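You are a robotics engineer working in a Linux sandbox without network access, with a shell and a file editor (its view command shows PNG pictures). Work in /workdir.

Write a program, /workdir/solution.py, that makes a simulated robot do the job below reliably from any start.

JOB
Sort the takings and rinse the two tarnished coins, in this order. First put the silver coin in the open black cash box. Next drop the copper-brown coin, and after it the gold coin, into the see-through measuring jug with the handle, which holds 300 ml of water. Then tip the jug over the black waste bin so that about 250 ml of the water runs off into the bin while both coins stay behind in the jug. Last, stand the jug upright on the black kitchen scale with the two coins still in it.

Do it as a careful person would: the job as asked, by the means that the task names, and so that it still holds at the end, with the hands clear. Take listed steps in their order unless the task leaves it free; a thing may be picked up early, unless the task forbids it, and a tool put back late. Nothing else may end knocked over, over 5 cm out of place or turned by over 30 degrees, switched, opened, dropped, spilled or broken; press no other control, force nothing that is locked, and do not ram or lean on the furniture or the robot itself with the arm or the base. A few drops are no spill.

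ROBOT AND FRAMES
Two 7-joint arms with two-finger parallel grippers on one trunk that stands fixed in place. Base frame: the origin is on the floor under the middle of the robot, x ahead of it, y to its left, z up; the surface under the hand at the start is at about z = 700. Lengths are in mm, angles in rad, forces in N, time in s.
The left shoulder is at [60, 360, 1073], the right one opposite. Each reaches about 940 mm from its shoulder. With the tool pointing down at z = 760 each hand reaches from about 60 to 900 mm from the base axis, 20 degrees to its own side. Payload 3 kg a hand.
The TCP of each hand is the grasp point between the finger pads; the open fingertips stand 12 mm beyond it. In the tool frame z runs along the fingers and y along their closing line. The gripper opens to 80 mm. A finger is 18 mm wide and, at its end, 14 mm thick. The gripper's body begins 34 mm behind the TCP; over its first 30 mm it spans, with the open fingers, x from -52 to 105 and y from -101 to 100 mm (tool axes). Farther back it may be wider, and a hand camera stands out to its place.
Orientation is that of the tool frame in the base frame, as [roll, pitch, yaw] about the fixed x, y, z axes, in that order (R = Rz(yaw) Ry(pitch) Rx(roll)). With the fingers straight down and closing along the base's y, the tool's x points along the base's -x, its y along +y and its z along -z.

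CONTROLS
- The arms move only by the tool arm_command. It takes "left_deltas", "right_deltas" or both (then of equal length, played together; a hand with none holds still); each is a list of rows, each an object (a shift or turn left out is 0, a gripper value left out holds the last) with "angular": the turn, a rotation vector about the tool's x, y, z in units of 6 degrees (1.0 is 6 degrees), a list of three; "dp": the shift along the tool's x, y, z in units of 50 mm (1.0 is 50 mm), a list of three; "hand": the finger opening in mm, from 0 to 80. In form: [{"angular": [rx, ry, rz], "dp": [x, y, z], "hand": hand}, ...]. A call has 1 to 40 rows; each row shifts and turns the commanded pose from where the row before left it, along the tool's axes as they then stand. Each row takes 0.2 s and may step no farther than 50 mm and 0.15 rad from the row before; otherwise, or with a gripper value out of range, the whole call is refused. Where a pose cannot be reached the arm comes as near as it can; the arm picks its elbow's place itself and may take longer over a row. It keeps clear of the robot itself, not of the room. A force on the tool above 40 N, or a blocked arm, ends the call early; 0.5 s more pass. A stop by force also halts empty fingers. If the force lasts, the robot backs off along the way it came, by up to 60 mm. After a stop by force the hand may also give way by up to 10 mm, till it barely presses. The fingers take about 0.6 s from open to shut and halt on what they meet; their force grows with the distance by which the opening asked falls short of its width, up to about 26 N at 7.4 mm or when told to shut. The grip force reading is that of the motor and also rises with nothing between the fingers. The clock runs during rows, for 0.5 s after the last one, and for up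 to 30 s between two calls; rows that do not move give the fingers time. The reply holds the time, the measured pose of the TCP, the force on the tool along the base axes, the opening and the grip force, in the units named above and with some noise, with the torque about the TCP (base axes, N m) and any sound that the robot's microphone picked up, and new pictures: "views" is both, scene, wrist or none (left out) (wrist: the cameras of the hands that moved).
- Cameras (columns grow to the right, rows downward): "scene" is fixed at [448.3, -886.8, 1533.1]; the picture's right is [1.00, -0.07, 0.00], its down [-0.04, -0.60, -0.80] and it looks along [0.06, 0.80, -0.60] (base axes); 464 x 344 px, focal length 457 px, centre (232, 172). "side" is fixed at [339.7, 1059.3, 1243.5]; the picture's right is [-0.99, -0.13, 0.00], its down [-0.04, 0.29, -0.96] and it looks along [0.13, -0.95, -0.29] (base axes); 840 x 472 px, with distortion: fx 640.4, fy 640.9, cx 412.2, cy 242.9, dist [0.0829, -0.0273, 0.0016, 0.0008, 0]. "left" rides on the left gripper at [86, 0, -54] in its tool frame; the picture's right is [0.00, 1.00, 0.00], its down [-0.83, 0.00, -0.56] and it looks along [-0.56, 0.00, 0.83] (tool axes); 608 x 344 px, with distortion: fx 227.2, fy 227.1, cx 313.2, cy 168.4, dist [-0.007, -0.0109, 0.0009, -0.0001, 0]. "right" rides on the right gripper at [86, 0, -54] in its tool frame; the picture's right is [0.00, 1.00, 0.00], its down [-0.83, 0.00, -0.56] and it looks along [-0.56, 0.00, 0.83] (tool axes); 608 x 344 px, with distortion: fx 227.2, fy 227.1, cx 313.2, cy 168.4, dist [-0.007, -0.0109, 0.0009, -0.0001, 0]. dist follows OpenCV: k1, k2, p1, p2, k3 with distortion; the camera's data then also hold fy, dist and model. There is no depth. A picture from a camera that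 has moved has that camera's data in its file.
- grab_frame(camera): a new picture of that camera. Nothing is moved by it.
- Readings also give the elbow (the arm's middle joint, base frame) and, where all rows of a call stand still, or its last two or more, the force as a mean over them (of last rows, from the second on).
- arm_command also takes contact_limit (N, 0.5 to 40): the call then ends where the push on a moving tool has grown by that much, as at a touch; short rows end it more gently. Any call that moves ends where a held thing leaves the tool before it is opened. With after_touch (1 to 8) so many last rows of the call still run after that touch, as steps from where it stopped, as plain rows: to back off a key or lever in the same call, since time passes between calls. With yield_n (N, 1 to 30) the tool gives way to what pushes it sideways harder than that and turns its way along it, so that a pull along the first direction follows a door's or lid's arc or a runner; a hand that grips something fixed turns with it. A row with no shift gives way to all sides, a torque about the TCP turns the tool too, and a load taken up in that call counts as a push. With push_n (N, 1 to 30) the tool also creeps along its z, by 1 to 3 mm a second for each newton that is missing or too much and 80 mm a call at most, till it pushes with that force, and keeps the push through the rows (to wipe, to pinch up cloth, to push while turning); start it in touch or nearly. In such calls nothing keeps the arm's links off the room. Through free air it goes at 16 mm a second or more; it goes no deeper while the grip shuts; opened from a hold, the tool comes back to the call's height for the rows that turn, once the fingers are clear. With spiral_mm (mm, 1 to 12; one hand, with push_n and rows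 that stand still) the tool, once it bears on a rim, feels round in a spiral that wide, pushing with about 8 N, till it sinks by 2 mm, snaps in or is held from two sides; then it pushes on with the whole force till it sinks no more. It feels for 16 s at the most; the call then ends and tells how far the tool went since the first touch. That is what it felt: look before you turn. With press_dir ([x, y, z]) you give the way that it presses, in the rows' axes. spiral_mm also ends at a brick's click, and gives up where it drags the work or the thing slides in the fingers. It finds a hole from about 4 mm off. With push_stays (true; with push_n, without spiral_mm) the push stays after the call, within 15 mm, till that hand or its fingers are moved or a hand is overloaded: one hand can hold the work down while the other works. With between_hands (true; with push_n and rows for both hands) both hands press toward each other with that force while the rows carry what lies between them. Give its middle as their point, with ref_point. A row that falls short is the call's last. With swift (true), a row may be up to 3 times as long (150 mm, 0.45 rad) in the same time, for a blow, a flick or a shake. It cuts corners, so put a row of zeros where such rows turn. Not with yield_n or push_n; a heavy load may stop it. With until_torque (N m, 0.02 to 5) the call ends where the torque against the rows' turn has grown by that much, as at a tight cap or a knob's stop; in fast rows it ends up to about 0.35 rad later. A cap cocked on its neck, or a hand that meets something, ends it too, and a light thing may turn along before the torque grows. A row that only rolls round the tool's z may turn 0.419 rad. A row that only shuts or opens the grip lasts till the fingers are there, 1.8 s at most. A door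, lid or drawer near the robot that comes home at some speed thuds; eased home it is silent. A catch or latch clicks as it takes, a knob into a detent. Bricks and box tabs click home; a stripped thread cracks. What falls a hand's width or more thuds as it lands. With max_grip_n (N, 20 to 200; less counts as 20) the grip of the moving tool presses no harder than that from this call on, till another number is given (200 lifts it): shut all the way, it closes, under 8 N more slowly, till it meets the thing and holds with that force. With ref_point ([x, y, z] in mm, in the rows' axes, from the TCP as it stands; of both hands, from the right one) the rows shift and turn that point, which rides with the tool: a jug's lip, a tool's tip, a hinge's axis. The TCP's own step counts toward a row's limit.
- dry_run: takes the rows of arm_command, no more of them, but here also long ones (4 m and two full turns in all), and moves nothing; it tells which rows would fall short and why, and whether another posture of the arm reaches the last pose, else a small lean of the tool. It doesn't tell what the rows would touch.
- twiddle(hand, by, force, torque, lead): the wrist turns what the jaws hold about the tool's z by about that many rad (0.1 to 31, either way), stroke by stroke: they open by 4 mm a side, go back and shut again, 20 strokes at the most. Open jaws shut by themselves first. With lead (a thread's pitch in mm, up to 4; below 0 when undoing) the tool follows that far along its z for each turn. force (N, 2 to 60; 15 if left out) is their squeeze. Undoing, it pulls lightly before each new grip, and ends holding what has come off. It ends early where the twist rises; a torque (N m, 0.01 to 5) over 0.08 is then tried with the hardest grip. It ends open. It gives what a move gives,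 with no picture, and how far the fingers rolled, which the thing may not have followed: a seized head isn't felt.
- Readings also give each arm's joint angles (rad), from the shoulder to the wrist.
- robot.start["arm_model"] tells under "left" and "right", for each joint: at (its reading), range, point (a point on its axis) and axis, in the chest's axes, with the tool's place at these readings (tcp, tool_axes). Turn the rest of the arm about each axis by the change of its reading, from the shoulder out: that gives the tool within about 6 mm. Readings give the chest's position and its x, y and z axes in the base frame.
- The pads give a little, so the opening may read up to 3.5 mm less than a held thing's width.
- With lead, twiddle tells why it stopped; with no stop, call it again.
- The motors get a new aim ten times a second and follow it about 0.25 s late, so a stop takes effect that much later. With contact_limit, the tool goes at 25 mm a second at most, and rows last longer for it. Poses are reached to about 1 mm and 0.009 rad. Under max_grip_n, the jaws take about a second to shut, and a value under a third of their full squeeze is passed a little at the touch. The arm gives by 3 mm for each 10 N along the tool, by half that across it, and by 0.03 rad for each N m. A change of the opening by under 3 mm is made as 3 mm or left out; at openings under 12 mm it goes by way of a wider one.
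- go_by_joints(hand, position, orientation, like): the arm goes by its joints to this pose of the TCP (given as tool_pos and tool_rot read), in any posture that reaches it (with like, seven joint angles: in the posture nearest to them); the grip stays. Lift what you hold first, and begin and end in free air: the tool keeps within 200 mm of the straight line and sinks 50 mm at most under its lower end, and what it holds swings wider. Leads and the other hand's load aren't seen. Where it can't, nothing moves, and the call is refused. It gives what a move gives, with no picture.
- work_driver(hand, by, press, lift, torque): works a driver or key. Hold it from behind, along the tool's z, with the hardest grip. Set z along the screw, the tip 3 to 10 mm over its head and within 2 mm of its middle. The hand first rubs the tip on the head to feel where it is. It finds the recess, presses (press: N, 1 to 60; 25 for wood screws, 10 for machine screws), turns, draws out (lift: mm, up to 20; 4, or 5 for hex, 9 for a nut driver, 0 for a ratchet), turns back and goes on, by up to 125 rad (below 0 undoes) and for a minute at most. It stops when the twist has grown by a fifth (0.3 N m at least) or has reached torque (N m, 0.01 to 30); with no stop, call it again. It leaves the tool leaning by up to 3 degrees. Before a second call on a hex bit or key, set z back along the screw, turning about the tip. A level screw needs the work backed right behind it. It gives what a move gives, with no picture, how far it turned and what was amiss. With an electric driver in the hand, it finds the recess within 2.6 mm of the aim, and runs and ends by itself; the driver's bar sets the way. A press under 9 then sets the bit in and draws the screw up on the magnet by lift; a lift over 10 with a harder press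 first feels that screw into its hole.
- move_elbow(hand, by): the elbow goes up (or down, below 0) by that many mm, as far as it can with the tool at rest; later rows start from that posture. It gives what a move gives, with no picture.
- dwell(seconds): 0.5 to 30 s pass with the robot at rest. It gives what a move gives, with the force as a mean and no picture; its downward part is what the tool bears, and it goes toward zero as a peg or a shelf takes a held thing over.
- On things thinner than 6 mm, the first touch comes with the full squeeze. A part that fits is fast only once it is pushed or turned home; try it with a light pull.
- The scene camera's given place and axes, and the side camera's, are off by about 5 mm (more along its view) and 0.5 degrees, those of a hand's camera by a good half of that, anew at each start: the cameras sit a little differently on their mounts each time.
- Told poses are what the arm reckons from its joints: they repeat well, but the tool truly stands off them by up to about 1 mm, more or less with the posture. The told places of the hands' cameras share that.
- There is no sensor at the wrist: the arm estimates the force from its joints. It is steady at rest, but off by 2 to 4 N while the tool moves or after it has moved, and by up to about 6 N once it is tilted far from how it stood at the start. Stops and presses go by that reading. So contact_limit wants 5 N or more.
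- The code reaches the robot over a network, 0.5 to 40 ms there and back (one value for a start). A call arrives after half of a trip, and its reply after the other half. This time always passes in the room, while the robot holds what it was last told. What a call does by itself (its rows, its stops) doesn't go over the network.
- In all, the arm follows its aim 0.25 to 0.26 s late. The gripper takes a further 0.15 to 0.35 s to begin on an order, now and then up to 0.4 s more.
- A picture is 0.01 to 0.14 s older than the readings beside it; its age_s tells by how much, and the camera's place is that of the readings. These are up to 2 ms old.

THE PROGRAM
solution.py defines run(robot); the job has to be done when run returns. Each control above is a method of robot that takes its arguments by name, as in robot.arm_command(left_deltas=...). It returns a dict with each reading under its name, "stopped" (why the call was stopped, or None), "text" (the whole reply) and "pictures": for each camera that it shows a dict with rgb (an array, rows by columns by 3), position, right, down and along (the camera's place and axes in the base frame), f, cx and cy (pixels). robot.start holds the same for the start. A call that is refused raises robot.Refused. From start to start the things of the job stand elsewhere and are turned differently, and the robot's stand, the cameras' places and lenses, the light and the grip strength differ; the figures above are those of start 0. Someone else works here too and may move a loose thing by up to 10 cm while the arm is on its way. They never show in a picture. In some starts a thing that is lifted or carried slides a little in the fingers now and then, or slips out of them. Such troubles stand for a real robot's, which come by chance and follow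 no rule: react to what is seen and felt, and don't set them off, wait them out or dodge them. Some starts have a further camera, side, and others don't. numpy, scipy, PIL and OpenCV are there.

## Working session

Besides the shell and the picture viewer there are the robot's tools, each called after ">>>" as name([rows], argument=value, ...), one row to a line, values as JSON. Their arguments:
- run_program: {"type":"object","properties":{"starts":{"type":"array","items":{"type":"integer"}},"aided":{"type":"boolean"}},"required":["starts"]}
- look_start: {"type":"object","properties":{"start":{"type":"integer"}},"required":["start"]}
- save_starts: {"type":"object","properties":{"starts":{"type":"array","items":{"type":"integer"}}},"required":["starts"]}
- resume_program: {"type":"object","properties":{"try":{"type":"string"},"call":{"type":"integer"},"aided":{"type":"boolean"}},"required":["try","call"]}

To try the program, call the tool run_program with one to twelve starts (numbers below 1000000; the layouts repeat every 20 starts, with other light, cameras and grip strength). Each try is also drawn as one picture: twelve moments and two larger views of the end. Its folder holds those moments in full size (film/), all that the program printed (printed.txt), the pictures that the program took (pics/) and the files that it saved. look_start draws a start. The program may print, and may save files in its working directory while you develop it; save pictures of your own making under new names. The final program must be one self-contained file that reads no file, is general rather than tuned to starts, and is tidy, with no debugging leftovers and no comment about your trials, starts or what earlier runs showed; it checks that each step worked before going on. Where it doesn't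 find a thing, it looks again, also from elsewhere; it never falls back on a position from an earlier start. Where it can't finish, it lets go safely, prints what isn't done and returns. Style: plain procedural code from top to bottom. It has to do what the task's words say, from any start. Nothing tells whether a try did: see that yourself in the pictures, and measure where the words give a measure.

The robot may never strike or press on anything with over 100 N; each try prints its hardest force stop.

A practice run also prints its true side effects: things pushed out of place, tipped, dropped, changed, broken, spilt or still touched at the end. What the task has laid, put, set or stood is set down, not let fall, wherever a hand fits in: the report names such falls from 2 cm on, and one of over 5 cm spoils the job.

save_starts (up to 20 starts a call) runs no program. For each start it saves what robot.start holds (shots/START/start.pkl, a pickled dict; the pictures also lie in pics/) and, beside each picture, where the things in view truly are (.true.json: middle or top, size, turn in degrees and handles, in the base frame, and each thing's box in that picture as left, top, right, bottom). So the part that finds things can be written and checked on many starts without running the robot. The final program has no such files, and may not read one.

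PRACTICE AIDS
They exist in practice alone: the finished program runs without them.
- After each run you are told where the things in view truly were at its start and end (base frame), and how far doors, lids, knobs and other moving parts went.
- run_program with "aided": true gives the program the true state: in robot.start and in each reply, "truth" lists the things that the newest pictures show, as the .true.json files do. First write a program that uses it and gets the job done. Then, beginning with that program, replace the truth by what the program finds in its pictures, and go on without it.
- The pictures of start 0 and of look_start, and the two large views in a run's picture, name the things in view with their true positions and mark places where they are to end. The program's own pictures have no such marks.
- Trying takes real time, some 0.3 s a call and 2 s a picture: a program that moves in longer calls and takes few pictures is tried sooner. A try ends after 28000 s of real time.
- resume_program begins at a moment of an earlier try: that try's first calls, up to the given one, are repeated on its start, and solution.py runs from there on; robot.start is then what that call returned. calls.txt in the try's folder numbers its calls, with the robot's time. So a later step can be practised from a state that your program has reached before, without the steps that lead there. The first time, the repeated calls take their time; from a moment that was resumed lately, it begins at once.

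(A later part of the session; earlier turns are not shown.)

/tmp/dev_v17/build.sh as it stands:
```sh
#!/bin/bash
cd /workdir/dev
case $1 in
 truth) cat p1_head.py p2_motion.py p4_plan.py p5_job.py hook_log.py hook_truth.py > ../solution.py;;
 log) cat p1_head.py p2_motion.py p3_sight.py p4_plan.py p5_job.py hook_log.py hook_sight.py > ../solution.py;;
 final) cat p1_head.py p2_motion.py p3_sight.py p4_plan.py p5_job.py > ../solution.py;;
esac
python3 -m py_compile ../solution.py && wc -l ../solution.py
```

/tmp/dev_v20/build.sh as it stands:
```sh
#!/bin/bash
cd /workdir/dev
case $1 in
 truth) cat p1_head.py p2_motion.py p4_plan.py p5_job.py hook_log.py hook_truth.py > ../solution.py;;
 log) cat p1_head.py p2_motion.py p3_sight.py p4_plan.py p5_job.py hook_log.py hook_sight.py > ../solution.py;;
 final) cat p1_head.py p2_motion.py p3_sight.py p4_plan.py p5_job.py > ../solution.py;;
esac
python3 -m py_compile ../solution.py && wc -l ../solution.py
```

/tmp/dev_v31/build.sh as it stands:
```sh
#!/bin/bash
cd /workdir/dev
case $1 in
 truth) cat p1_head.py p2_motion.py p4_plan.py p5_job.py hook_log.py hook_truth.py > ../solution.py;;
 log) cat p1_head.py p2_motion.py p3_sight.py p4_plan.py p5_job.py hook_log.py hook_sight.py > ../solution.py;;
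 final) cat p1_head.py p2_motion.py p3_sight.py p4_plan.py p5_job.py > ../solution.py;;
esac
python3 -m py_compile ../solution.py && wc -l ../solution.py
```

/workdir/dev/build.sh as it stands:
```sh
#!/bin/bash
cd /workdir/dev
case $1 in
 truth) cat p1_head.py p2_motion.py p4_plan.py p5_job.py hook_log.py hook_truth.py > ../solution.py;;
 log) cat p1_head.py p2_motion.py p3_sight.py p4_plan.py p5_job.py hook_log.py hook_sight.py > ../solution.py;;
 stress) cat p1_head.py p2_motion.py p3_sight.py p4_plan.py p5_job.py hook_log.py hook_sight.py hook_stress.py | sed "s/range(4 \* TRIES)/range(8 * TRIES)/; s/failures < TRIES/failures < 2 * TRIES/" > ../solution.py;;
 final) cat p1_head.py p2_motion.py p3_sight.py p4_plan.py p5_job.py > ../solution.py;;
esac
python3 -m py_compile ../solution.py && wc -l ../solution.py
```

```bash
cd /workdir/dev; cat p5_job.py
```

```text
# ---------------------------------------------------------------- the coins

def holds_coin(w, hand, name):
    return -6.0 < opening(w, hand) - COIN_WIDTH[name] < 0.4


def touch_coin(w, hand, name, width, aim, slant):
    """Bring the fingers down at a coin, looking on the way, till they touch; their pose, or None to try afresh."""
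    park(w, other_hand(hand))
    set_opening(w, hand, width)
    pose = aim(thing_frame(w, name)[0], *slant)
    if not travel(w, hand, backed_off(pose, 130)):
        return None
    if check_place(w, "jug") > 12 and np.linalg.norm(w["things"]["jug"][:2] - pose[0][:2]) < 260:
        return None
    for back, leeway in ((130, 12), (28, 6) if width else (80, 6)):
        if not reach(w, hand, [backed_off(pose, back)], step=25) or check_place(w, name, [hand], back < 130) > leeway:
            break
        pose = aim(thing_frame(w, name)[0], *slant)
    else:
        reach(w, hand, [raised(pose, 7)], step=8, within=0.7)
        if touch_down(w, hand, raised(pose, -7)) and tool_pose(w, hand)[0][2] < pose[0][2] + 3.5:
            return pose
    move(w, hand, [backed_off(pose, 130)], step=25)
    return None


def slide_coin(w, name, hand, slant, goal):
    """Draw a coin to a free spot with the tip of the shut fingers."""
    pose = touch_coin(w, hand, name, 0, press_pose, slant)
    if pose:
        p, R = raised(tool_pose(w, hand), -2)
        move(w, hand, [(p, R), (p + goal - thing_frame(w, name)[0], R)], step=4)
        w["things"][name] = at_height(w["things"][name] + tool_pose(w, hand)[0] - p, 0)
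        move(w, hand, [raised(tool_pose(w, hand), 8), backed_off(pose, 130)], step=15)


def topple_coin(w, name):
    """Lay a coin that stands on its edge flat with the shut fingers."""
    value, hand, path = plan_topple(w, name)
    park(w, other_hand(hand))
    set_opening(w, hand, 0)
    if value > -8 and travel(w, hand, path[0]) and reach(w, hand, path[1:2], step=25):
        move(w, hand, path[2:4], step=5, contact_limit=8)
        move(w, hand, path[4:], step=15)


def pick_up_coin(w, name, hand, slant):
    """Pinch the coin by its edge and lift it; False if it is to be tried afresh."""
    pose = touch_coin(w, hand, name, COIN_OPENING, pinch_pose, slant)
    if pose is None:
        return False
    set_opening(w, hand, 0)
    if holds_coin(w, hand, name):
        move(w, hand, [backed_off(pose, 12)], step=4)
    if holds_coin(w, hand, name):
        w["coin"] = hand, name, pose
        move(w, hand, [backed_off(pose, 45)], step=15)
        return True
    set_opening(w, hand, COIN_OPENING)
    move(w, hand, [backed_off(pose, 130)], step=25)
    return False


def fall_risk(w, vessel):
    """A cost for ways on which a coin that slipped would fall far, off the bench or into the wrong vessel."""
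    traps = [(w["things"][trap][:2], radius)
             for trap, radius in (("jug", 105), ("bin", 150), ("box", 130)) if trap != vessel]

    def risk(points):
        by_edge = [max(0, 60 - inside_bench(w, p)) for p in points]
        over = [np.mean(np.linalg.norm(points[:, :2] - middle, axis=1) < radius) for middle, radius in traps]
        return np.mean(by_edge) / 150 + 1.5 * sum(over) + np.mean(points[:, 2] - BENCH) / 800
    return risk


def before_box(w, path):
    """How many poses of a path come before the cash box's tray."""
    origin, axes = thing_frame(w, "box")
    near = [solid_distance("box", (at_height(p, BENCH + 20) - origin) @ axes) < 25 for p, _ in path]
    return max(near.index(True), 1)


def deliver_coin(w, hand, name):
    """Lay the held coin in the cash box or drop it into the jug; False if it left the fingers before."""
    vessel = VESSEL[name]
    for _ in range(TRIES):
        if not holds_coin(w, hand, name):
            return False
        way = plan_release(w, hand, name)[1]
        hover = raised(release_pose(w, vessel, *way), HOVER[vessel])
        path = route(w, hand, hover, hand_balls(25), (name, "tray"), BENCH + 80, fall_risk(w, vessel))
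        if path is None:
            raise Failed(f"there is no clear way to the {vessel}")
        halt = before_box(w, path) if vessel == "box" else len(path)
        arrived = reach(w, hand, path[:halt], step=30, within=5)
        if not arrived or check_place(w, vessel) > 14:
            continue
        pose = release_pose(w, vessel, *way)
        arrived = holds_coin(w, hand, name) and move(w, hand, [*path[halt:], raised(pose, 28)], step=25)
        arrived = arrived and move(w, hand, [pose], step=5, contact_limit=10)
        if not holds_coin(w, hand, name) and pose_error(w, hand, pose) > 8:
            return False
        arrived = arrived or not holds_coin(w, hand, name)
        if arrived:
            set_opening(w, hand, COIN_WIDTH[name] + 11)
            call(w, "dwell", seconds=0.5)
        move(w, hand, [(at_height(tool_pose(w, hand)[0], pose[0][2] + 110), tool_pose(w, hand)[1])], step=20)
        if arrived:
            return True
    raise Failed(f"the {name} coin could not be brought to the {vessel}")


def move_coin(w, name):
    """Take a coin to its vessel; one that slips is taken again from where it lands."""
    if name not in w["coins"]:
        return
    w["lain"].append(w["things"][name])
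    misses = []
    for _ in range(4 * TRIES):
        value, hand, slant = plan_pinch(w, name, misses)
        slide = plan_slide(w, name, value + 0.15) if value < -1.15 else None
        if slide:
            slide_coin(w, name, *slide)
            misses = []
        elif value < -1.8 and np.linalg.norm((w["things"]["jug"] - w["things"][name])[:2]) < 130:
            shift_jug(w, name)
            misses = []
        elif value < -9:
            break
        elif pick_up_coin(w, name, hand, slant):
            released = deliver_coin(w, hand, name)
            w["coin"], misses = None, []
            if coin_arrived(w, hand, name, released):
                return tick_off(w, name)
            w["lain"].append(w["things"][name])
        else:
            misses.append((hand, slant[0]))
    if VESSEL[name] != "box" or not lies_in_box(w, w["things"][name]):
        raise Failed(f"the {name} coin could not be picked up")
    print(f"The {name} coin fell into the cash box and could not be laid down anew.")
    tick_off(w, name)


def was_over_vessel(w, name):
    if VESSEL[name] == "box":
        return lies_in_box(w, w["things"][name])
    return np.linalg.norm((w["things"][name] - w["things"]["jug"])[:2]) < 35


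def tick_off(w, name):
    w["coins"].remove(name)
    del w["things"][name]


# ---------------------------------------------------------------- the jug

def jug_frame(w):
    """The base and axes of the jug in the hand."""
    hand, (p, R) = w["held"]
    tcp, axes = tool_pose(w, hand)
    return tcp - axes @ R.T @ p, axes @ R.T


def jug_has_slid(w):
    return np.linalg.norm(w["held"][1][0] - JUG_GRIP) > 7.5


def take_jug(w, hand, grip):
    """Grip the jug where it stands and lift it; False if it is to be tried afresh."""
    park(w, other_hand(hand))
    set_opening(w, hand, JUG_OPENING)
    pose = holding(grip, *thing_frame(w, "jug"))
    if not travel(w, hand, backed_off(pose, 130)):
        return False
    for back, leeway in ((130, 15), (62, 8)):
        if not reach(w, hand, [backed_off(pose, back)], step=25) or check_place(w, "jug", [hand], back < 130) > leeway:
            return False
        pose = holding(grip, *thing_frame(w, "jug"))
    reach(w, hand, [backed_off(pose, 58)], step=10, within=1.0)
    if move(w, hand, [pose], step=5, contact_limit=8) and pose_error(w, hand, pose) < 5:
        set_opening(w, hand, 0)
        if abs(opening(w, hand) - JUG_GRIP_WIDTH) < 6:
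            w["held"] = hand, grip
            if move(w, hand, [raised(pose, 12)], step=3):
                move(w, hand, [raised(pose, 45)], step=10)
            return check_grip(w)
        set_opening(w, hand, JUG_OPENING)
    move(w, hand, [backed_off(pose, 130)], step=15)
    return False


def carry_jug(w, base, yaw):
    """Bring the held jug upright to a place in the air, high over the bench if the way is long."""
    hand, grip = w["held"]
    lowest = BENCH + JUG_GRIP[2] + 100 if np.linalg.norm((jug_frame(w)[0] - base)[:2]) > 30 else 0.0
    path = route(w, hand, holding(grip, base, about("z", yaw)), hand_balls(50, grip), ("jug",), lowest)
    if path is None:
        raise Failed("there is no clear way for the jug")
    arrived = reach(w, hand, path, step=35, turn=0.12, within=4)
    if not check_grip(w):
        raise Failed("the jug slipped out of the fingers")
    return arrived


def stand_jug(w, base, yaw):
    """Lower the jug from above this place till it stands, let go and draw the fingers out."""
    hand, grip = w["held"]
    pose = holding(grip, base, about("z", yaw))
    move(w, hand, [raised(pose, 15)], step=5, turn=0.05, contact_limit=10)
    stands = touch_down(w, hand, raised(pose, -12)) and tool_pose(w, hand)[0][2] < pose[0][2] + 13
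    if not stands and opening(w, hand) > 2:
        move(w, hand, [raised(pose, 45)], step=12)
        check_grip(w)
        return False
    if stands:
        width = opening(w, hand)
        set_opening(w, hand, width + 6)
        set_opening(w, hand, min(width + 28, JUG_OPENING) if width > 30 else 22)
    w["held"], w["things"]["jug"] = None, at_height(base, yaw)
    pose = tool_pose(w, hand)
    move(w, hand, [backed_off(pose, 62), raised(backed_off(pose, 70), 60)], step=12)
    return True


def restand_jug(w, wanted):
    """Stand the held jug back on the bench: as it hangs, or turned to suit another grip wanted next."""
    base, yaw = plan_restand(w, w["held"], wanted)[1]
    for _ in range(TRIES):
        if (carry_jug(w, base + 45 * UP, yaw) and stand_jug(w, base, yaw)) or not w["held"]:
            return
    raise Failed("the jug could not be stood back on the bench")


def get_jug(w, to_pour):
    """End with the jug in a grip that suits what is left to do, by way of another grip if need be."""
    for _ in range(2 * TRIES):
        plans = plan_grips(w, to_pour)
        if w["held"]:
            restand_jug(w, plans[0][1:])
        stand = [(thing_frame(w, "jug")[0], w["things"]["jug"][2])]
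        taking = np.array([standing_merits(w, hand, grip, stand)[0] for _, hand, grip in plans])
        totals = taking + [value for value, _, _ in plans]
        if totals.max() < plans[0][0] + taking.max() - 2 * REGRIP_COST:
            take_jug(w, *plans[np.argmax(taking)][1:])
        elif take_jug(w, *plans[np.argmax(totals)][1:]):
            return
    raise Failed("the jug could not be picked up")


def shift_jug(w, name):
    """Stand the jug away from a coin that lies at its foot."""
    get_jug(w, to_pour=True)
    w["things"]["jug"] = plan_shift(w, name)
    restand_jug(w, w["held"])


def jug_tilt(w):
    return np.arcsin(jug_frame(w)[1][2, 0])


def tip_jug(w, way, tilt, turn):
    """Turn the jug about its lip to this tilt."""
    hand, grip = w["held"]
    tilts = np.linspace(jug_tilt(w), tilt, 12)[1:]
    return reach(w, hand, [holding(grip, *pour_frame(w, hand, way, t)) for t in tilts], step=20, turn=turn, within=1.0)


def bring_over_bin(w):
    """End with the jug well seated in the fingers and tipped over the bin, short of pouring; the way it is tipped."""
    for spare in reversed(range(TRIES + 1)):
        if not w["held"] or spare > 2 and jug_has_slid(w):
            get_jug(w, to_pour=True)
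        if spare > 2 and jug_has_slid(w):
            continue
        hand = w["held"][0]
        way, cameras = plan_pour(w, *w["held"])[1], ("scene", other_hand(hand))
        if not carry_jug(w, pour_frame(w, hand, way, 0.0)[0], way[0]) or spare > 2 and jug_has_slid(w):
            continue
        if check_place(w, "bin", cameras) == 0:
            if tip_jug(w, way, np.radians(46), 0.06) and check_place(w, "bin", cameras) == 0:
                return way
            if check_grip(w):
                tip_jug(w, way, 0.0, 0.07)
    raise Failed("the jug could not be brought over the bin")


def pour_off(w):
    way = bring_over_bin(w)
    final = np.radians(np.interp(WATER_ML - POUR_ML, KEPT_ML, KEPT_TILT))
    for tilt in (np.radians(62), np.radians(72), final, final):
        if not check_grip(w):
            raise Failed("the jug slipped out of the fingers")
        if jug_tilt(w) < tilt - 0.012:
            tip_jug(w, way, tilt, 0.015)
    call(w, "dwell", seconds=4)
    poured = WATER_ML - np.interp(-np.degrees(jug_tilt(w)), -np.array(KEPT_TILT), KEPT_ML)
    tip_jug(w, way, np.radians(50), 0.05)
    tip_jug(w, way, 0.0, 0.08)
    if poured < POUR_ML - 25:
        raise Failed(f"only about {poured:.0f} ml ran off")


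def weigh_jug(w):
    for _ in range(TRIES):
        if not w["held"] or plan_weighing(w, *w["held"])[0] < -0.9:
            get_jug(w, to_pour=False)
        hand = w["held"][0]
        base, yaw = plan_weighing(w, *w["held"])[1]
        pan = w["things"]["scale"].copy()
        if not carry_jug(w, base + 60 * UP, yaw):
            continue
        if check_place(w, "scale") < 15 and stand_jug(w, base + at_height(w["things"]["scale"] - pan, 0), yaw):
            check_place(w, "jug", [hand])
            if np.linalg.norm(w["things"]["jug"][:2] - w["things"]["scale"][:2]) < 30:
                return
    raise Failed("the jug could not be stood on the middle of the scale")


# ---------------------------------------------------------------- the job

def take_stock(w):
    """Find all that the job still needs; a lost coin that stands on its edge is laid flat for the next search."""
    missing, views = survey(w)
    for name in [name for name in w["coins"] if name in missing and name in w["things"]]:
        place = find_standing_coin(w, views, name)
        if place is not None:
            w["things"][name] = place
            topple_coin(w, name)
            raise Failed(f"the {name} coin stood on its edge")
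        if was_over_vessel(w, name):
            print(f"The {name} coin slipped over the {VESSEL[name]} and is nowhere else: it is taken to be in there.")
            tick_off(w, name)
            missing.remove(name)
    if missing:
        raise Failed("these were not found: " + ", ".join(missing))


def let_go_safely(w):
    """Set what is held down where it was taken."""
    if w["held"]:
        restand_jug(w, w["held"])
    if w["coin"] and holds_coin(w, *w["coin"][:2]):
        hand, name, pose = w["coin"]
        if not (travel(w, hand, backed_off(pose, 130)) and reach(w, hand, [backed_off(pose, 12)], step=20)):
            raise Failed(f"the {name} coin could not be laid back")
        touch_down(w, hand, raised(pose, -7))
        set_opening(w, hand, COIN_OPENING)
        move(w, hand, [backed_off(pose, 130)], step=25)
    w["coin"] = None


def run(robot):
    w = {"robot": robot, "now": dict(robot.start), "arm": {hand: read_arm(robot.start, hand) for hand in HANDS},
         "pad_errors": {hand: [] for hand in HANDS}, "scene_error": (np.zeros(3), np.eye(3)),
         "bench": np.zeros((0, 2)), "clutter": KDTree(np.zeros((0, 3))),
         "things": {}, "coins": list(COIN_WIDTH), "lain": [], "held": None, "coin": None}
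    steps = [("the silver coin into the cash box", move_coin, ("silver",)),
             ("the copper coin into the jug", move_coin, ("copper",)),
             ("the gold coin into the jug", move_coin, ("gold",)),
             ("pouring the water off", pour_off, ()),
             ("the jug onto the scale", weigh_jug, ())]
    failures = 0
    while steps and failures < TRIES:
        try:
            let_go_safely(w)
            take_stock(w)
            while steps:
                _, step, arguments = steps[0]
                step(w, *arguments)
                print("Done:", steps.pop(0)[0])
                failures = 0
        except (Failed, robot.Refused) as reason:
            print(f"Held up: {reason}.")
            failures += 1
    if steps:
        print("Not done:", "; ".join(name for name, _, _ in steps))
    try:
        let_go_safely(w)
        for hand in sorted(HANDS, key=lambda hand: -pose_error(w, hand, w["arm"][hand]["rest"])):
            park(w, hand)
    except (Failed, robot.Refused) as reason:
        print(f"The hands are not clear: {reason}.")
```

```bash
cd /workdir/dev; ./build.sh stress; cat hook_stress.py; cat ss.py; ls ../runs | tail -5
```

```text
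1709 ../solution.py


# ======================= DEV STRESS: forced drops
_slide_coin = slide_coin
def slide_coin(w, name, hand, slant, goal):
    T('  SLIDE', name, hand, np.round(slant, 2), np.round(w['things'][name]), np.round(goal)); _slide_coin(w, name, hand, slant, goal)
_shift_jug = shift_jug
def shift_jug(w, name):
    T('  SHIFT jug'); _shift_jug(w, name)
_deliver_coin = deliver_coin
DEV['drops'] = {c: ['flat', 'edge', 'flat'] for c in COIN_WIDTH}
def deliver_coin(w, hand, name):
    if not DEV['drops'][name] or not holds_coin(w, hand, name):
        return _deliver_coin(w, hand, name)
    if 'rng' not in DEV: DEV['rng'] = np.random.default_rng(int(w['robot'].start['pictures']['scene']['rgb'].sum()))
    rng = DEV['rng']; kind = DEV['drops'][name].pop(0)
    home = DEV.setdefault('home' + name, at_height(w['things'][name], BENCH)); goal = at_height(w['things'][VESSEL[name]], BENCH)
    lean0 = np.arcsin(w['coin'][2][1][2, 0]) * -1
    for _ in range(12):
        for _ in range(3000):
            p = home + rng.random() * (goal - home) + [*rng.normal(0, 55, 2), 0]
            d = min(things_distance(w, p + UP, (name,)), inside_bench(w, p))
            if kind == 'edge' and 45 < d or kind == 'flat' and 15 < d < 15 + rng.exponential(20): break
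        lean = lean0 - np.pi / 2 if kind == 'edge' else lean0
        opts = [(p + UP * h, tool_down(y, lean)) for y in turns(24) for h in ((50, 65, 80) if kind == 'edge' else (25, 50, 80, 110, 140))]
        _, ease, gap = rate_paths(w, hand, [[raised(o, 60), o] for o in opts], hand_balls(40), (name,))
        val = np.array([-(o[0][2] - BENCH) / 200 for o in opts]) + np.minimum(ease, 0.3) - 9 * ((gap < 12) | (ease < 0.1))
        if val.max() < -8: continue
        pose = opts[val.argmax()]
        path = route(w, hand, pose, hand_balls(30), (name,), BENCH + 100)
        if path is None: continue
        if reach(w, hand, path, step=30, within=1.5):
            call(w, 'dwell', seconds=0.6); set_opening(w, hand, COIN_WIDTH[name] + 11); call(w, 'dwell', seconds=1.5)
            T('  DROP', name, kind, np.round(p), 'gap', round(float(d)), 'from', round(pose[0][2] - BENCH))
            move(w, hand, [raised(pose, 100)], step=25)
            if kind == 'edge': move(w, hand, [(raised(pose, 220)[0], tool_down(tool_yaw(pose[1])))], step=25)
        return False
    return _deliver_coin(w, hand, name)
_run = run
def run(robot):
    _run(robot)
import sys,glob,re
for d in sorted(sum([glob.glob(f'/workdir/runs/{a}_*') for a in sys.argv[1:]],[])):
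    print('==',d.split('/')[-1]); s=''
    for l in open(d+'/trace.txt'):
        l=l.strip()
        if l.startswith('DROP'): print(s) if s else 0; s=re.sub(r'\s+',' ',l)
        elif l.startswith('arrived'): p=l.split(); s+=f" | arr {p[3][0]}{p[5][0]} c{p[7]} "+' '.join(p[8:]).replace('.0','')
        elif l.startswith('PINCH'): s+=' P'+l.split(']')[1].split()[0]
        elif l.startswith(('SLIDE','SHIFT','TOPPLE')): s+=' '+l.split()[0]
        elif l.startswith('STANDING'): s+=' '+l[:60]+(' '+' '.join(re.findall(r"'centre': \[.*?\]|'yaw': [-\d.]+|'tilt': \d+",l)))
        elif l.startswith('SURVEY'): s+=' S'+l.split(']')[0][15:]+']'
        elif 'left the tool' in l: s+=' SLIP'
        elif 'BAD' in l and 'jug' not in l: s+=' <'+l+'>'
    print(s)
037_start128
038_start200
038_start201
038_start202
038_start203
```

>>> run_program(starts=[200,202,204,205,206,207], aided=true)

```text
start 200: the program ran to its end; ended at 1065 s after 533 calls; force stops 0; side effects: none; picture: runs/039_start200/film.png
truly, at the start (base frame, mm): coin middle [390.0, -129.0, 701.0], turned -98.0 degrees; cash box middle [773.0, -312.0, 726.0], turned -177.0 degrees; coin middle [405.0, -250.0, 701.0], turned -90.0 degrees; measuring jug middle [520.0, -50.0, 772.0], turned 130.0 degrees; coin middle [405.0, 150.0, 701.0], turned -90.0 degrees; waste bin middle [510.0, 350.0, 835.0], turned -90.0 degrees; kitchen scale pan top [778.0, 80.0, 718.0], turned -90.0 degrees
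truly, at the end (base frame, mm): coin middle [777.0, -288.0, 705.0], turned -54.0 degrees; cash box middle [773.0, -312.0, 727.0], turned -177.0 degrees; coin middle [767.0, 60.0, 723.0], turned 2.0 degrees; measuring jug middle [787.0, 99.0, 790.0], turned 69.0 degrees; coin middle [791.0, 56.0, 723.0], turned -88.0 degrees; waste bin middle [510.0, 350.0, 835.0], turned -90.0 degrees; kitchen scale pan top [778.0, 80.0, 718.0], turned -90.0 degrees
truly, parts that move: cash box lid turns from 0 (shut) to 105 (open) degrees: 105 at the start, 105 to 105 on the way, 105 at the end; kitchen scale tare button slides from 0 (shut) to 2 (open) mm: -0 at the start, -0 to -0 on the way, -0 at the end; cash box key turns from 0 (shut) to 90 (open) degrees: 0 at the start, 0 to 0 on the way, 0 at the end; cupboard door turns from 0 (shut) to 110 (open) degrees: 0 at the start, 0 to 0 on the way, 0 at the end; glass cleaner trigger turns from 0 (shut) to 20 (open) degrees: -0 at the start, -0 to -0 on the way, -0 at the end; mailer lid turns from 0 (shut) to 125 (open) degrees: -0 at the start, -0 to -0 on the way, -0 at the end; equals key slides from 0 (shut) to 2 (open) mm: -0 at the start, -0 to -0 on the way, -0 at the end; plus key slides from 0 (shut) to 2 (open) mm: -0 at the start, -0 to -0 on the way, -0 at the end
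Held up: the silver coin slipped out of the fingers and is not to be seen.
Held up: the silver coin stood on its edge.
Done: the silver coin into the cash box
Held up: the copper coin slipped out of the fingers and is not to be seen.
Held up: the copper coin stood on its edge.
Done: the copper coin into the jug
Held up: the gold coin slipped out of the fingers and is not to be seen.
Held up: the gold coin stood on its edge.
Done: the gold coin into the jug
Done: pouring the water off
Done: the jug onto the scale

start 202: the program ran to its end; ended at 1199 s after 470 calls; force stops 0; side effects: coin on the floor; picture: runs/039_start202/film.png
truly, at the start (base frame, mm): coin middle [449.0, 88.0, 701.0], turned -135.0 degrees; cash box middle [595.0, -269.0, 726.0], turned 144.0 degrees; coin middle [420.0, 54.0, 701.0], turned 37.0 degrees; measuring jug middle [561.0, 37.0, 772.0], turned -35.0 degrees; coin middle [656.0, 313.0, 701.0], turned -118.0 degrees; waste bin middle [891.0, 382.0, 835.0], turned -135.0 degrees; kitchen scale pan top [890.0, 1.0, 718.0], turned -135.0 degrees
truly, at the end (base frame, mm): coin middle [634.0, -288.0, 705.0], turned -33.0 degrees; cash box middle [596.0, -269.0, 727.0], turned 144.0 degrees; coin middle [79.0, 441.0, 1.0], turned 39.0 degrees; measuring jug middle [561.0, 37.0, 772.0], turned -35.0 degrees; coin middle [656.0, 313.0, 701.0], turned -118.0 degrees; waste bin middle [891.0, 382.0, 835.0], turned -135.0 degrees; kitchen scale pan top [890.0, 1.0, 718.0], turned -135.0 degrees
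truly, parts that move: cash box lid turns from 0 (shut) to 105 (open) degrees: 105 at the start, 105 to 105 on the way, 105 at the end; cash box key turns from 0 (shut) to 90 (open) degrees: 0 at the start, 0 to 0 on the way, 0 at the end; kitchen scale tare button slides from 0 (shut) to 2 (open) mm: -0 at the start, -0 to -0 on the way, -0 at the end; cupboard door turns from 0 (shut) to 110 (open) degrees: 0 at the start, 0 to 0 on the way, 0 at the end; glass cleaner trigger turns from 0 (shut) to 20 (open) degrees: -0 at the start, -0 to -0 on the way, -0 at the end
Held up: the silver coin slipped out of the fingers and is not to be seen.
Held up: the silver coin stood on its edge.
Done: the silver coin into the cash box
Held up: the copper coin slipped out of the fingers and is not to be seen.
Held up: these were not found: copper.
Held up: these were not found: copper.
Held up: these were not found: copper.
Held up: these were not found: copper.
Held up: these were not found: copper.
Held up: these were not found: copper.
Held up: these were not found: copper.
Not done: the copper coin into the jug; the gold coin into the jug; pouring the water off; the jug onto the scale

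start 204: the program ran to its end; ended at 1747 s after 746 calls; force stops 0; side effects: coin on the floor; picture: runs/039_start204/film.png
truly, at the start (base frame, mm): coin middle [447.0, 167.0, 701.0], turned -174.0 degrees; cash box middle [603.0, -239.0, 726.0], turned -23.0 degrees; coin middle [334.0, 40.0, 701.0], turned 114.0 degrees; measuring jug middle [560.0, 107.0, 772.0], turned 134.0 degrees; coin middle [640.0, 350.0, 701.0], turned -135.0 degrees; waste bin middle [856.0, 417.0, 835.0], turned -135.0 degrees; kitchen scale pan top [854.0, 37.0, 718.0], turned -135.0 degrees; cash box lid middle [653.0, -119.0, 834.0], turned to 105.0 degrees (shut 0.0, open 105.0)
truly, at the end (base frame, mm): coin middle [597.0, -255.0, 705.0], turned -5.0 degrees; cash box middle [603.0, -239.0, 727.0], turned -23.0 degrees; coin middle [673.0, 196.0, 705.0], turned -154.0 degrees; measuring jug middle [668.0, 212.0, 772.0], turned 130.0 degrees; coin middle [-209.0, 2069.0, 1.0], turned -122.0 degrees; waste bin middle [856.0, 417.0, 835.0], turned -135.0 degrees; kitchen scale pan top [854.0, 37.0, 718.0], turned -135.0 degrees
truly, parts that move: cash box lid turns from 0 (shut) to 105 (open) degrees: 105 at the start, 105 to 105 on the way, 105 at the end; glass cleaner trigger turns from 0 (shut) to 20 (open) degrees: -0 at the start, -0 to -0 on the way, -0 at the end; kitchen scale tare button slides from 0 (shut) to 2 (open) mm: -0 at the start, -0 to -0 on the way, -0 at the end; cupboard door turns from 0 (shut) to 110 (open) degrees: 0 at the start, 0 to 0 on the way, 0 at the end; cash box key turns from 0 (shut) to 90 (open) degrees: 0 at the start, 0 to 0 on the way, 0 at the end; mailer lid turns from 0 (shut) to 125 (open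) degrees: -0 at the start, -0 to -0 on the way, -0 at the end; equals key slides from 0 (shut) to 2 (open) mm: -0 at the start, -0 to -0 on the way, -0 at the end; plus key slides from 0 (shut) to 2 (open) mm: -0 at the start, -0 to -0 on the way, -0 at the end
Held up: the silver coin slipped out of the fingers and is not to be seen.
Held up: the silver coin stood on its edge.
Done: the silver coin into the cash box
Held up: the copper coin slipped out of the fingers and is not to be seen.
Held up: the copper coin stood on its edge.
Done: the copper coin into the jug
Held up: the gold coin slipped out of the fingers and is not to be seen.
Held up: these were not found: gold.
Held up: these were not found: gold.
Held up: these were not found: gold.
Held up: these were not found: gold.
Held up: these were not found: gold.
Held up: these were not found: gold.
Held up: these were not found: gold.
Not done: the gold coin into the jug; pouring the water off; the jug onto the scale

start 205: the program ran to its end; ended at 979 s after 499 calls; force stops 0; side effects: none; picture: runs/039_start205/film.png
truly, at the start (base frame, mm): coin middle [394.0, 26.0, 701.0], turned 121.0 degrees; cash box middle [520.0, -336.0, 726.0], turned 149.0 degrees; coin middle [338.0, -25.0, 701.0], turned -80.0 degrees; measuring jug middle [538.0, 17.0, 772.0], turned -51.0 degrees; coin middle [605.0, 244.0, 701.0], turned -135.0 degrees; waste bin middle [820.0, 311.0, 835.0], turned -135.0 degrees; kitchen scale pan top [819.0, -69.0, 718.0], turned -135.0 degrees
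truly, at the end (base frame, mm): coin middle [475.0, -279.0, 705.0], turned -74.0 degrees; cash box middle [520.0, -336.0, 727.0], turned 149.0 degrees; coin middle [852.0, -77.0, 723.0], turned 121.0 degrees; measuring jug middle [808.0, -57.0, 790.0], turned 140.0 degrees; coin middle [841.0, -94.0, 724.0], turned 118.0 degrees; waste bin middle [820.0, 311.0, 835.0], turned -135.0 degrees; kitchen scale pan top [819.0, -69.0, 718.0], turned -135.0 degrees
truly, parts that move: glass cleaner trigger turns from 0 (shut) to 20 (open) degrees: -0 at the start, -0 to -0 on the way, -0 at the end; kitchen scale tare button slides from 0 (shut) to 2 (open) mm: -0 at the start, -0 to -0 on the way, -0 at the end; cash box lid turns from 0 (shut) to 105 (open) degrees: 105 at the start, 105 to 105 on the way, 105 at the end; cash box key turns from 0 (shut) to 90 (open) degrees: 0 at the start, 0 to 0 on the way, 0 at the end; cupboard door turns from 0 (shut) to 110 (open) degrees: 0 at the start, 0 to 0 on the way, 0 at the end; mailer lid turns from 0 (shut) to 125 (open) degrees: -0 at the start, -0 to -0 on the way, -0 at the end; equals key slides from 0 (shut) to 2 (open) mm: -0 at the start, -0 to -0 on the way, -0 at the end; plus key slides from 0 (shut) to 2 (open) mm: -0 at the start, -0 to -0 on the way, -0 at the end
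Done: the silver coin into the cash box
Held up: the copper coin slipped out of the fingers and is not to be seen.
Held up: the copper coin stood on its edge.
Done: the copper coin into the jug
Held up: the gold coin slipped out of the fingers and is not to be seen.
Held up: the gold coin stood on its edge.
Done: the gold coin into the jug
Done: pouring the water off
Done: the jug onto the scale

start 206: the program ran to its end; ended at 1342 s after 694 calls; force stops 0; side effects: water jug is still touched; picture: runs/039_start206/film.png
truly, at the start (base frame, mm): coin middle [447.0, -190.0, 701.0], turned 32.0 degrees; cash box middle [803.0, -319.0, 726.0], turned 9.0 degrees; coin middle [455.0, -300.0, 701.0], turned -90.0 degrees; measuring jug middle [553.0, -127.0, 772.0], turned -65.0 degrees; coin middle [455.0, 100.0, 701.0], turned -90.0 degrees; waste bin middle [560.0, 300.0, 835.0], turned -90.0 degrees; kitchen scale pan top [828.0, 30.0, 718.0], turned -90.0 degrees
truly, at the end (base frame, mm): coin middle [700.0, -304.0, 705.0], turned 24.0 degrees; cash box middle [803.0, -319.0, 727.0], turned 9.0 degrees; coin middle [569.0, -90.0, 793.0], turned 44.0 degrees; measuring jug middle [566.0, -133.0, 864.0], turned -89.0 degrees; coin middle [568.0, -88.0, 795.0], turned -86.0 degrees; waste bin middle [560.0, 300.0, 835.0], turned -90.0 degrees; kitchen scale pan top [828.0, 30.0, 718.0], turned -90.0 degrees; cash box lid middle [784.0, -190.0, 834.0], turned to 105.0 degrees (shut 0.0, open 105.0); plywood card middle [740.0, -150.0, 701.0], turned -90.0 degrees; ink pad middle [875.0, -150.0, 708.0], turned -90.0 degrees; cash box key middle [819.0, -423.0, 732.0], turned to 0.0 degrees (shut 0.0, open 90.0); kitchen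 scale middle [810.0, 30.0, 709.0], turned -90.0 degrees
truly, parts that move: cash box lid turns from 0 (shut) to 105 (open) degrees: 105 at the start, 105 to 105 on the way, 105 at the end; kitchen scale tare button slides from 0 (shut) to 2 (open) mm: -0 at the start, -0 to -0 on the way, -0 at the end; cash box key turns from 0 (shut) to 90 (open) degrees: 0 at the start, 0 to 0 on the way, 0 at the end; cupboard door turns from 0 (shut) to 110 (open) degrees: 0 at the start, 0 to 0 on the way, 0 at the end; glass cleaner trigger turns from 0 (shut) to 20 (open) degrees: -0 at the start, -0 to -0 on the way, -0 at the end; equals key slides from 0 (shut) to 2 (open) mm: -0 at the start, -0 to -0 on the way, -0 at the end; plus key slides from 0 (shut) to 2 (open) mm: -0 at the start, -0 to -0 on the way, -0 at the end; minus key slides from 0 (shut) to 2 (open) mm: -0 at the start, -0 to -0 on the way, -0 at the end
The silver coin fell into the cash box and could not be laid down anew.
Done: the silver coin into the cash box
Held up: the copper coin slipped out of the fingers and is not to be seen.
Held up: the copper coin stood on its edge.
Done: the copper coin into the jug
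Held up: the gold coin slipped out of the fingers and is not to be seen.
Held up: the gold coin stood on its edge.
Done: the gold coin into the jug
Done: pouring the water off
Held up: the jug could not be stood on the middle of the scale.
Held up: the jug could not be stood back on the bench.
Held up: the jug could not be stood back on the bench.
Held up: the jug could not be stood back on the bench.
Held up: the jug could not be stood back on the bench.
Held up: the jug could not be stood back on the bench.
Held up: the jug could not be stood back on the bench.
Held up: the jug could not be stood back on the bench.
Not done: the jug onto the scale
The hands are not clear: the jug could not be stood back on the bench.

start 207: the program ran to its end; ended at 1315 s after 639 calls; force stops 0; side effects: none; picture: runs/039_start207/film.png
truly, at the start (base frame, mm): coin middle [378.0, 18.0, 701.0], turned -135.0 degrees; cash box middle [566.0, -332.0, 726.0], turned 135.0 degrees; coin middle [324.0, -52.0, 701.0], turned -156.0 degrees; measuring jug middle [528.0, -8.0, 772.0], turned -9.0 degrees; coin middle [605.0, 244.0, 701.0], turned -135.0 degrees; waste bin middle [820.0, 311.0, 835.0], turned -135.0 degrees; kitchen scale pan top [819.0, -69.0, 718.0], turned -135.0 degrees
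truly, at the end (base frame, mm): coin middle [575.0, -328.0, 705.0], turned -163.0 degrees; cash box middle [566.0, -332.0, 727.0], turned 135.0 degrees; coin middle [847.0, -89.0, 723.0], turned -88.0 degrees; measuring jug middle [806.0, -63.0, 790.0], turned 150.0 degrees; coin middle [828.0, -104.0, 723.0], turned -49.0 degrees; waste bin middle [820.0, 311.0, 835.0], turned -135.0 degrees; kitchen scale pan top [819.0, -69.0, 718.0], turned -135.0 degrees
truly, parts that move: cash box lid turns from 0 (shut) to 105 (open) degrees: 105 at the start, 105 to 105 on the way, 105 at the end; glass cleaner trigger turns from 0 (shut) to 20 (open) degrees: -0 at the start, -0 to -0 on the way, -0 at the end; kitchen scale tare button slides from 0 (shut) to 2 (open) mm: -0 at the start, -0 to -0 on the way, -0 at the end; cash box key turns from 0 (shut) to 90 (open) degrees: 0 at the start, 0 to 0 on the way, 0 at the end; cupboard door turns from 0 (shut) to 110 (open) degrees: 0 at the start, 0 to 0 on the way, 0 at the end; mailer lid turns from 0 (shut) to 125 (open) degrees: -0 at the start, -0 to -0 on the way, -0 at the end; equals key slides from 0 (shut) to 2 (open) mm: -0 at the start, -0 to -0 on the way, -0 at the end; plus key slides from 0 (shut) to 2 (open) mm: -0 at the start, -0 to -0 on the way, -0 at the end
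Held up: the silver coin slipped out of the fingers and is not to be seen.
Held up: the silver coin stood on its edge.
Held up: the jug is not where it was.
Done: the silver coin into the cash box
Held up: the jug is not where it was.
Held up: the copper coin slipped out of the fingers and is not to be seen.
Held up: the copper coin stood on its edge.
Done: the copper coin into the jug
Held up: the gold coin slipped out of the fingers and is not to be seen.
Held up: the gold coin stood on its edge.
Done: the gold coin into the jug
Done: pouring the water off
Done: the jug onto the scale
```

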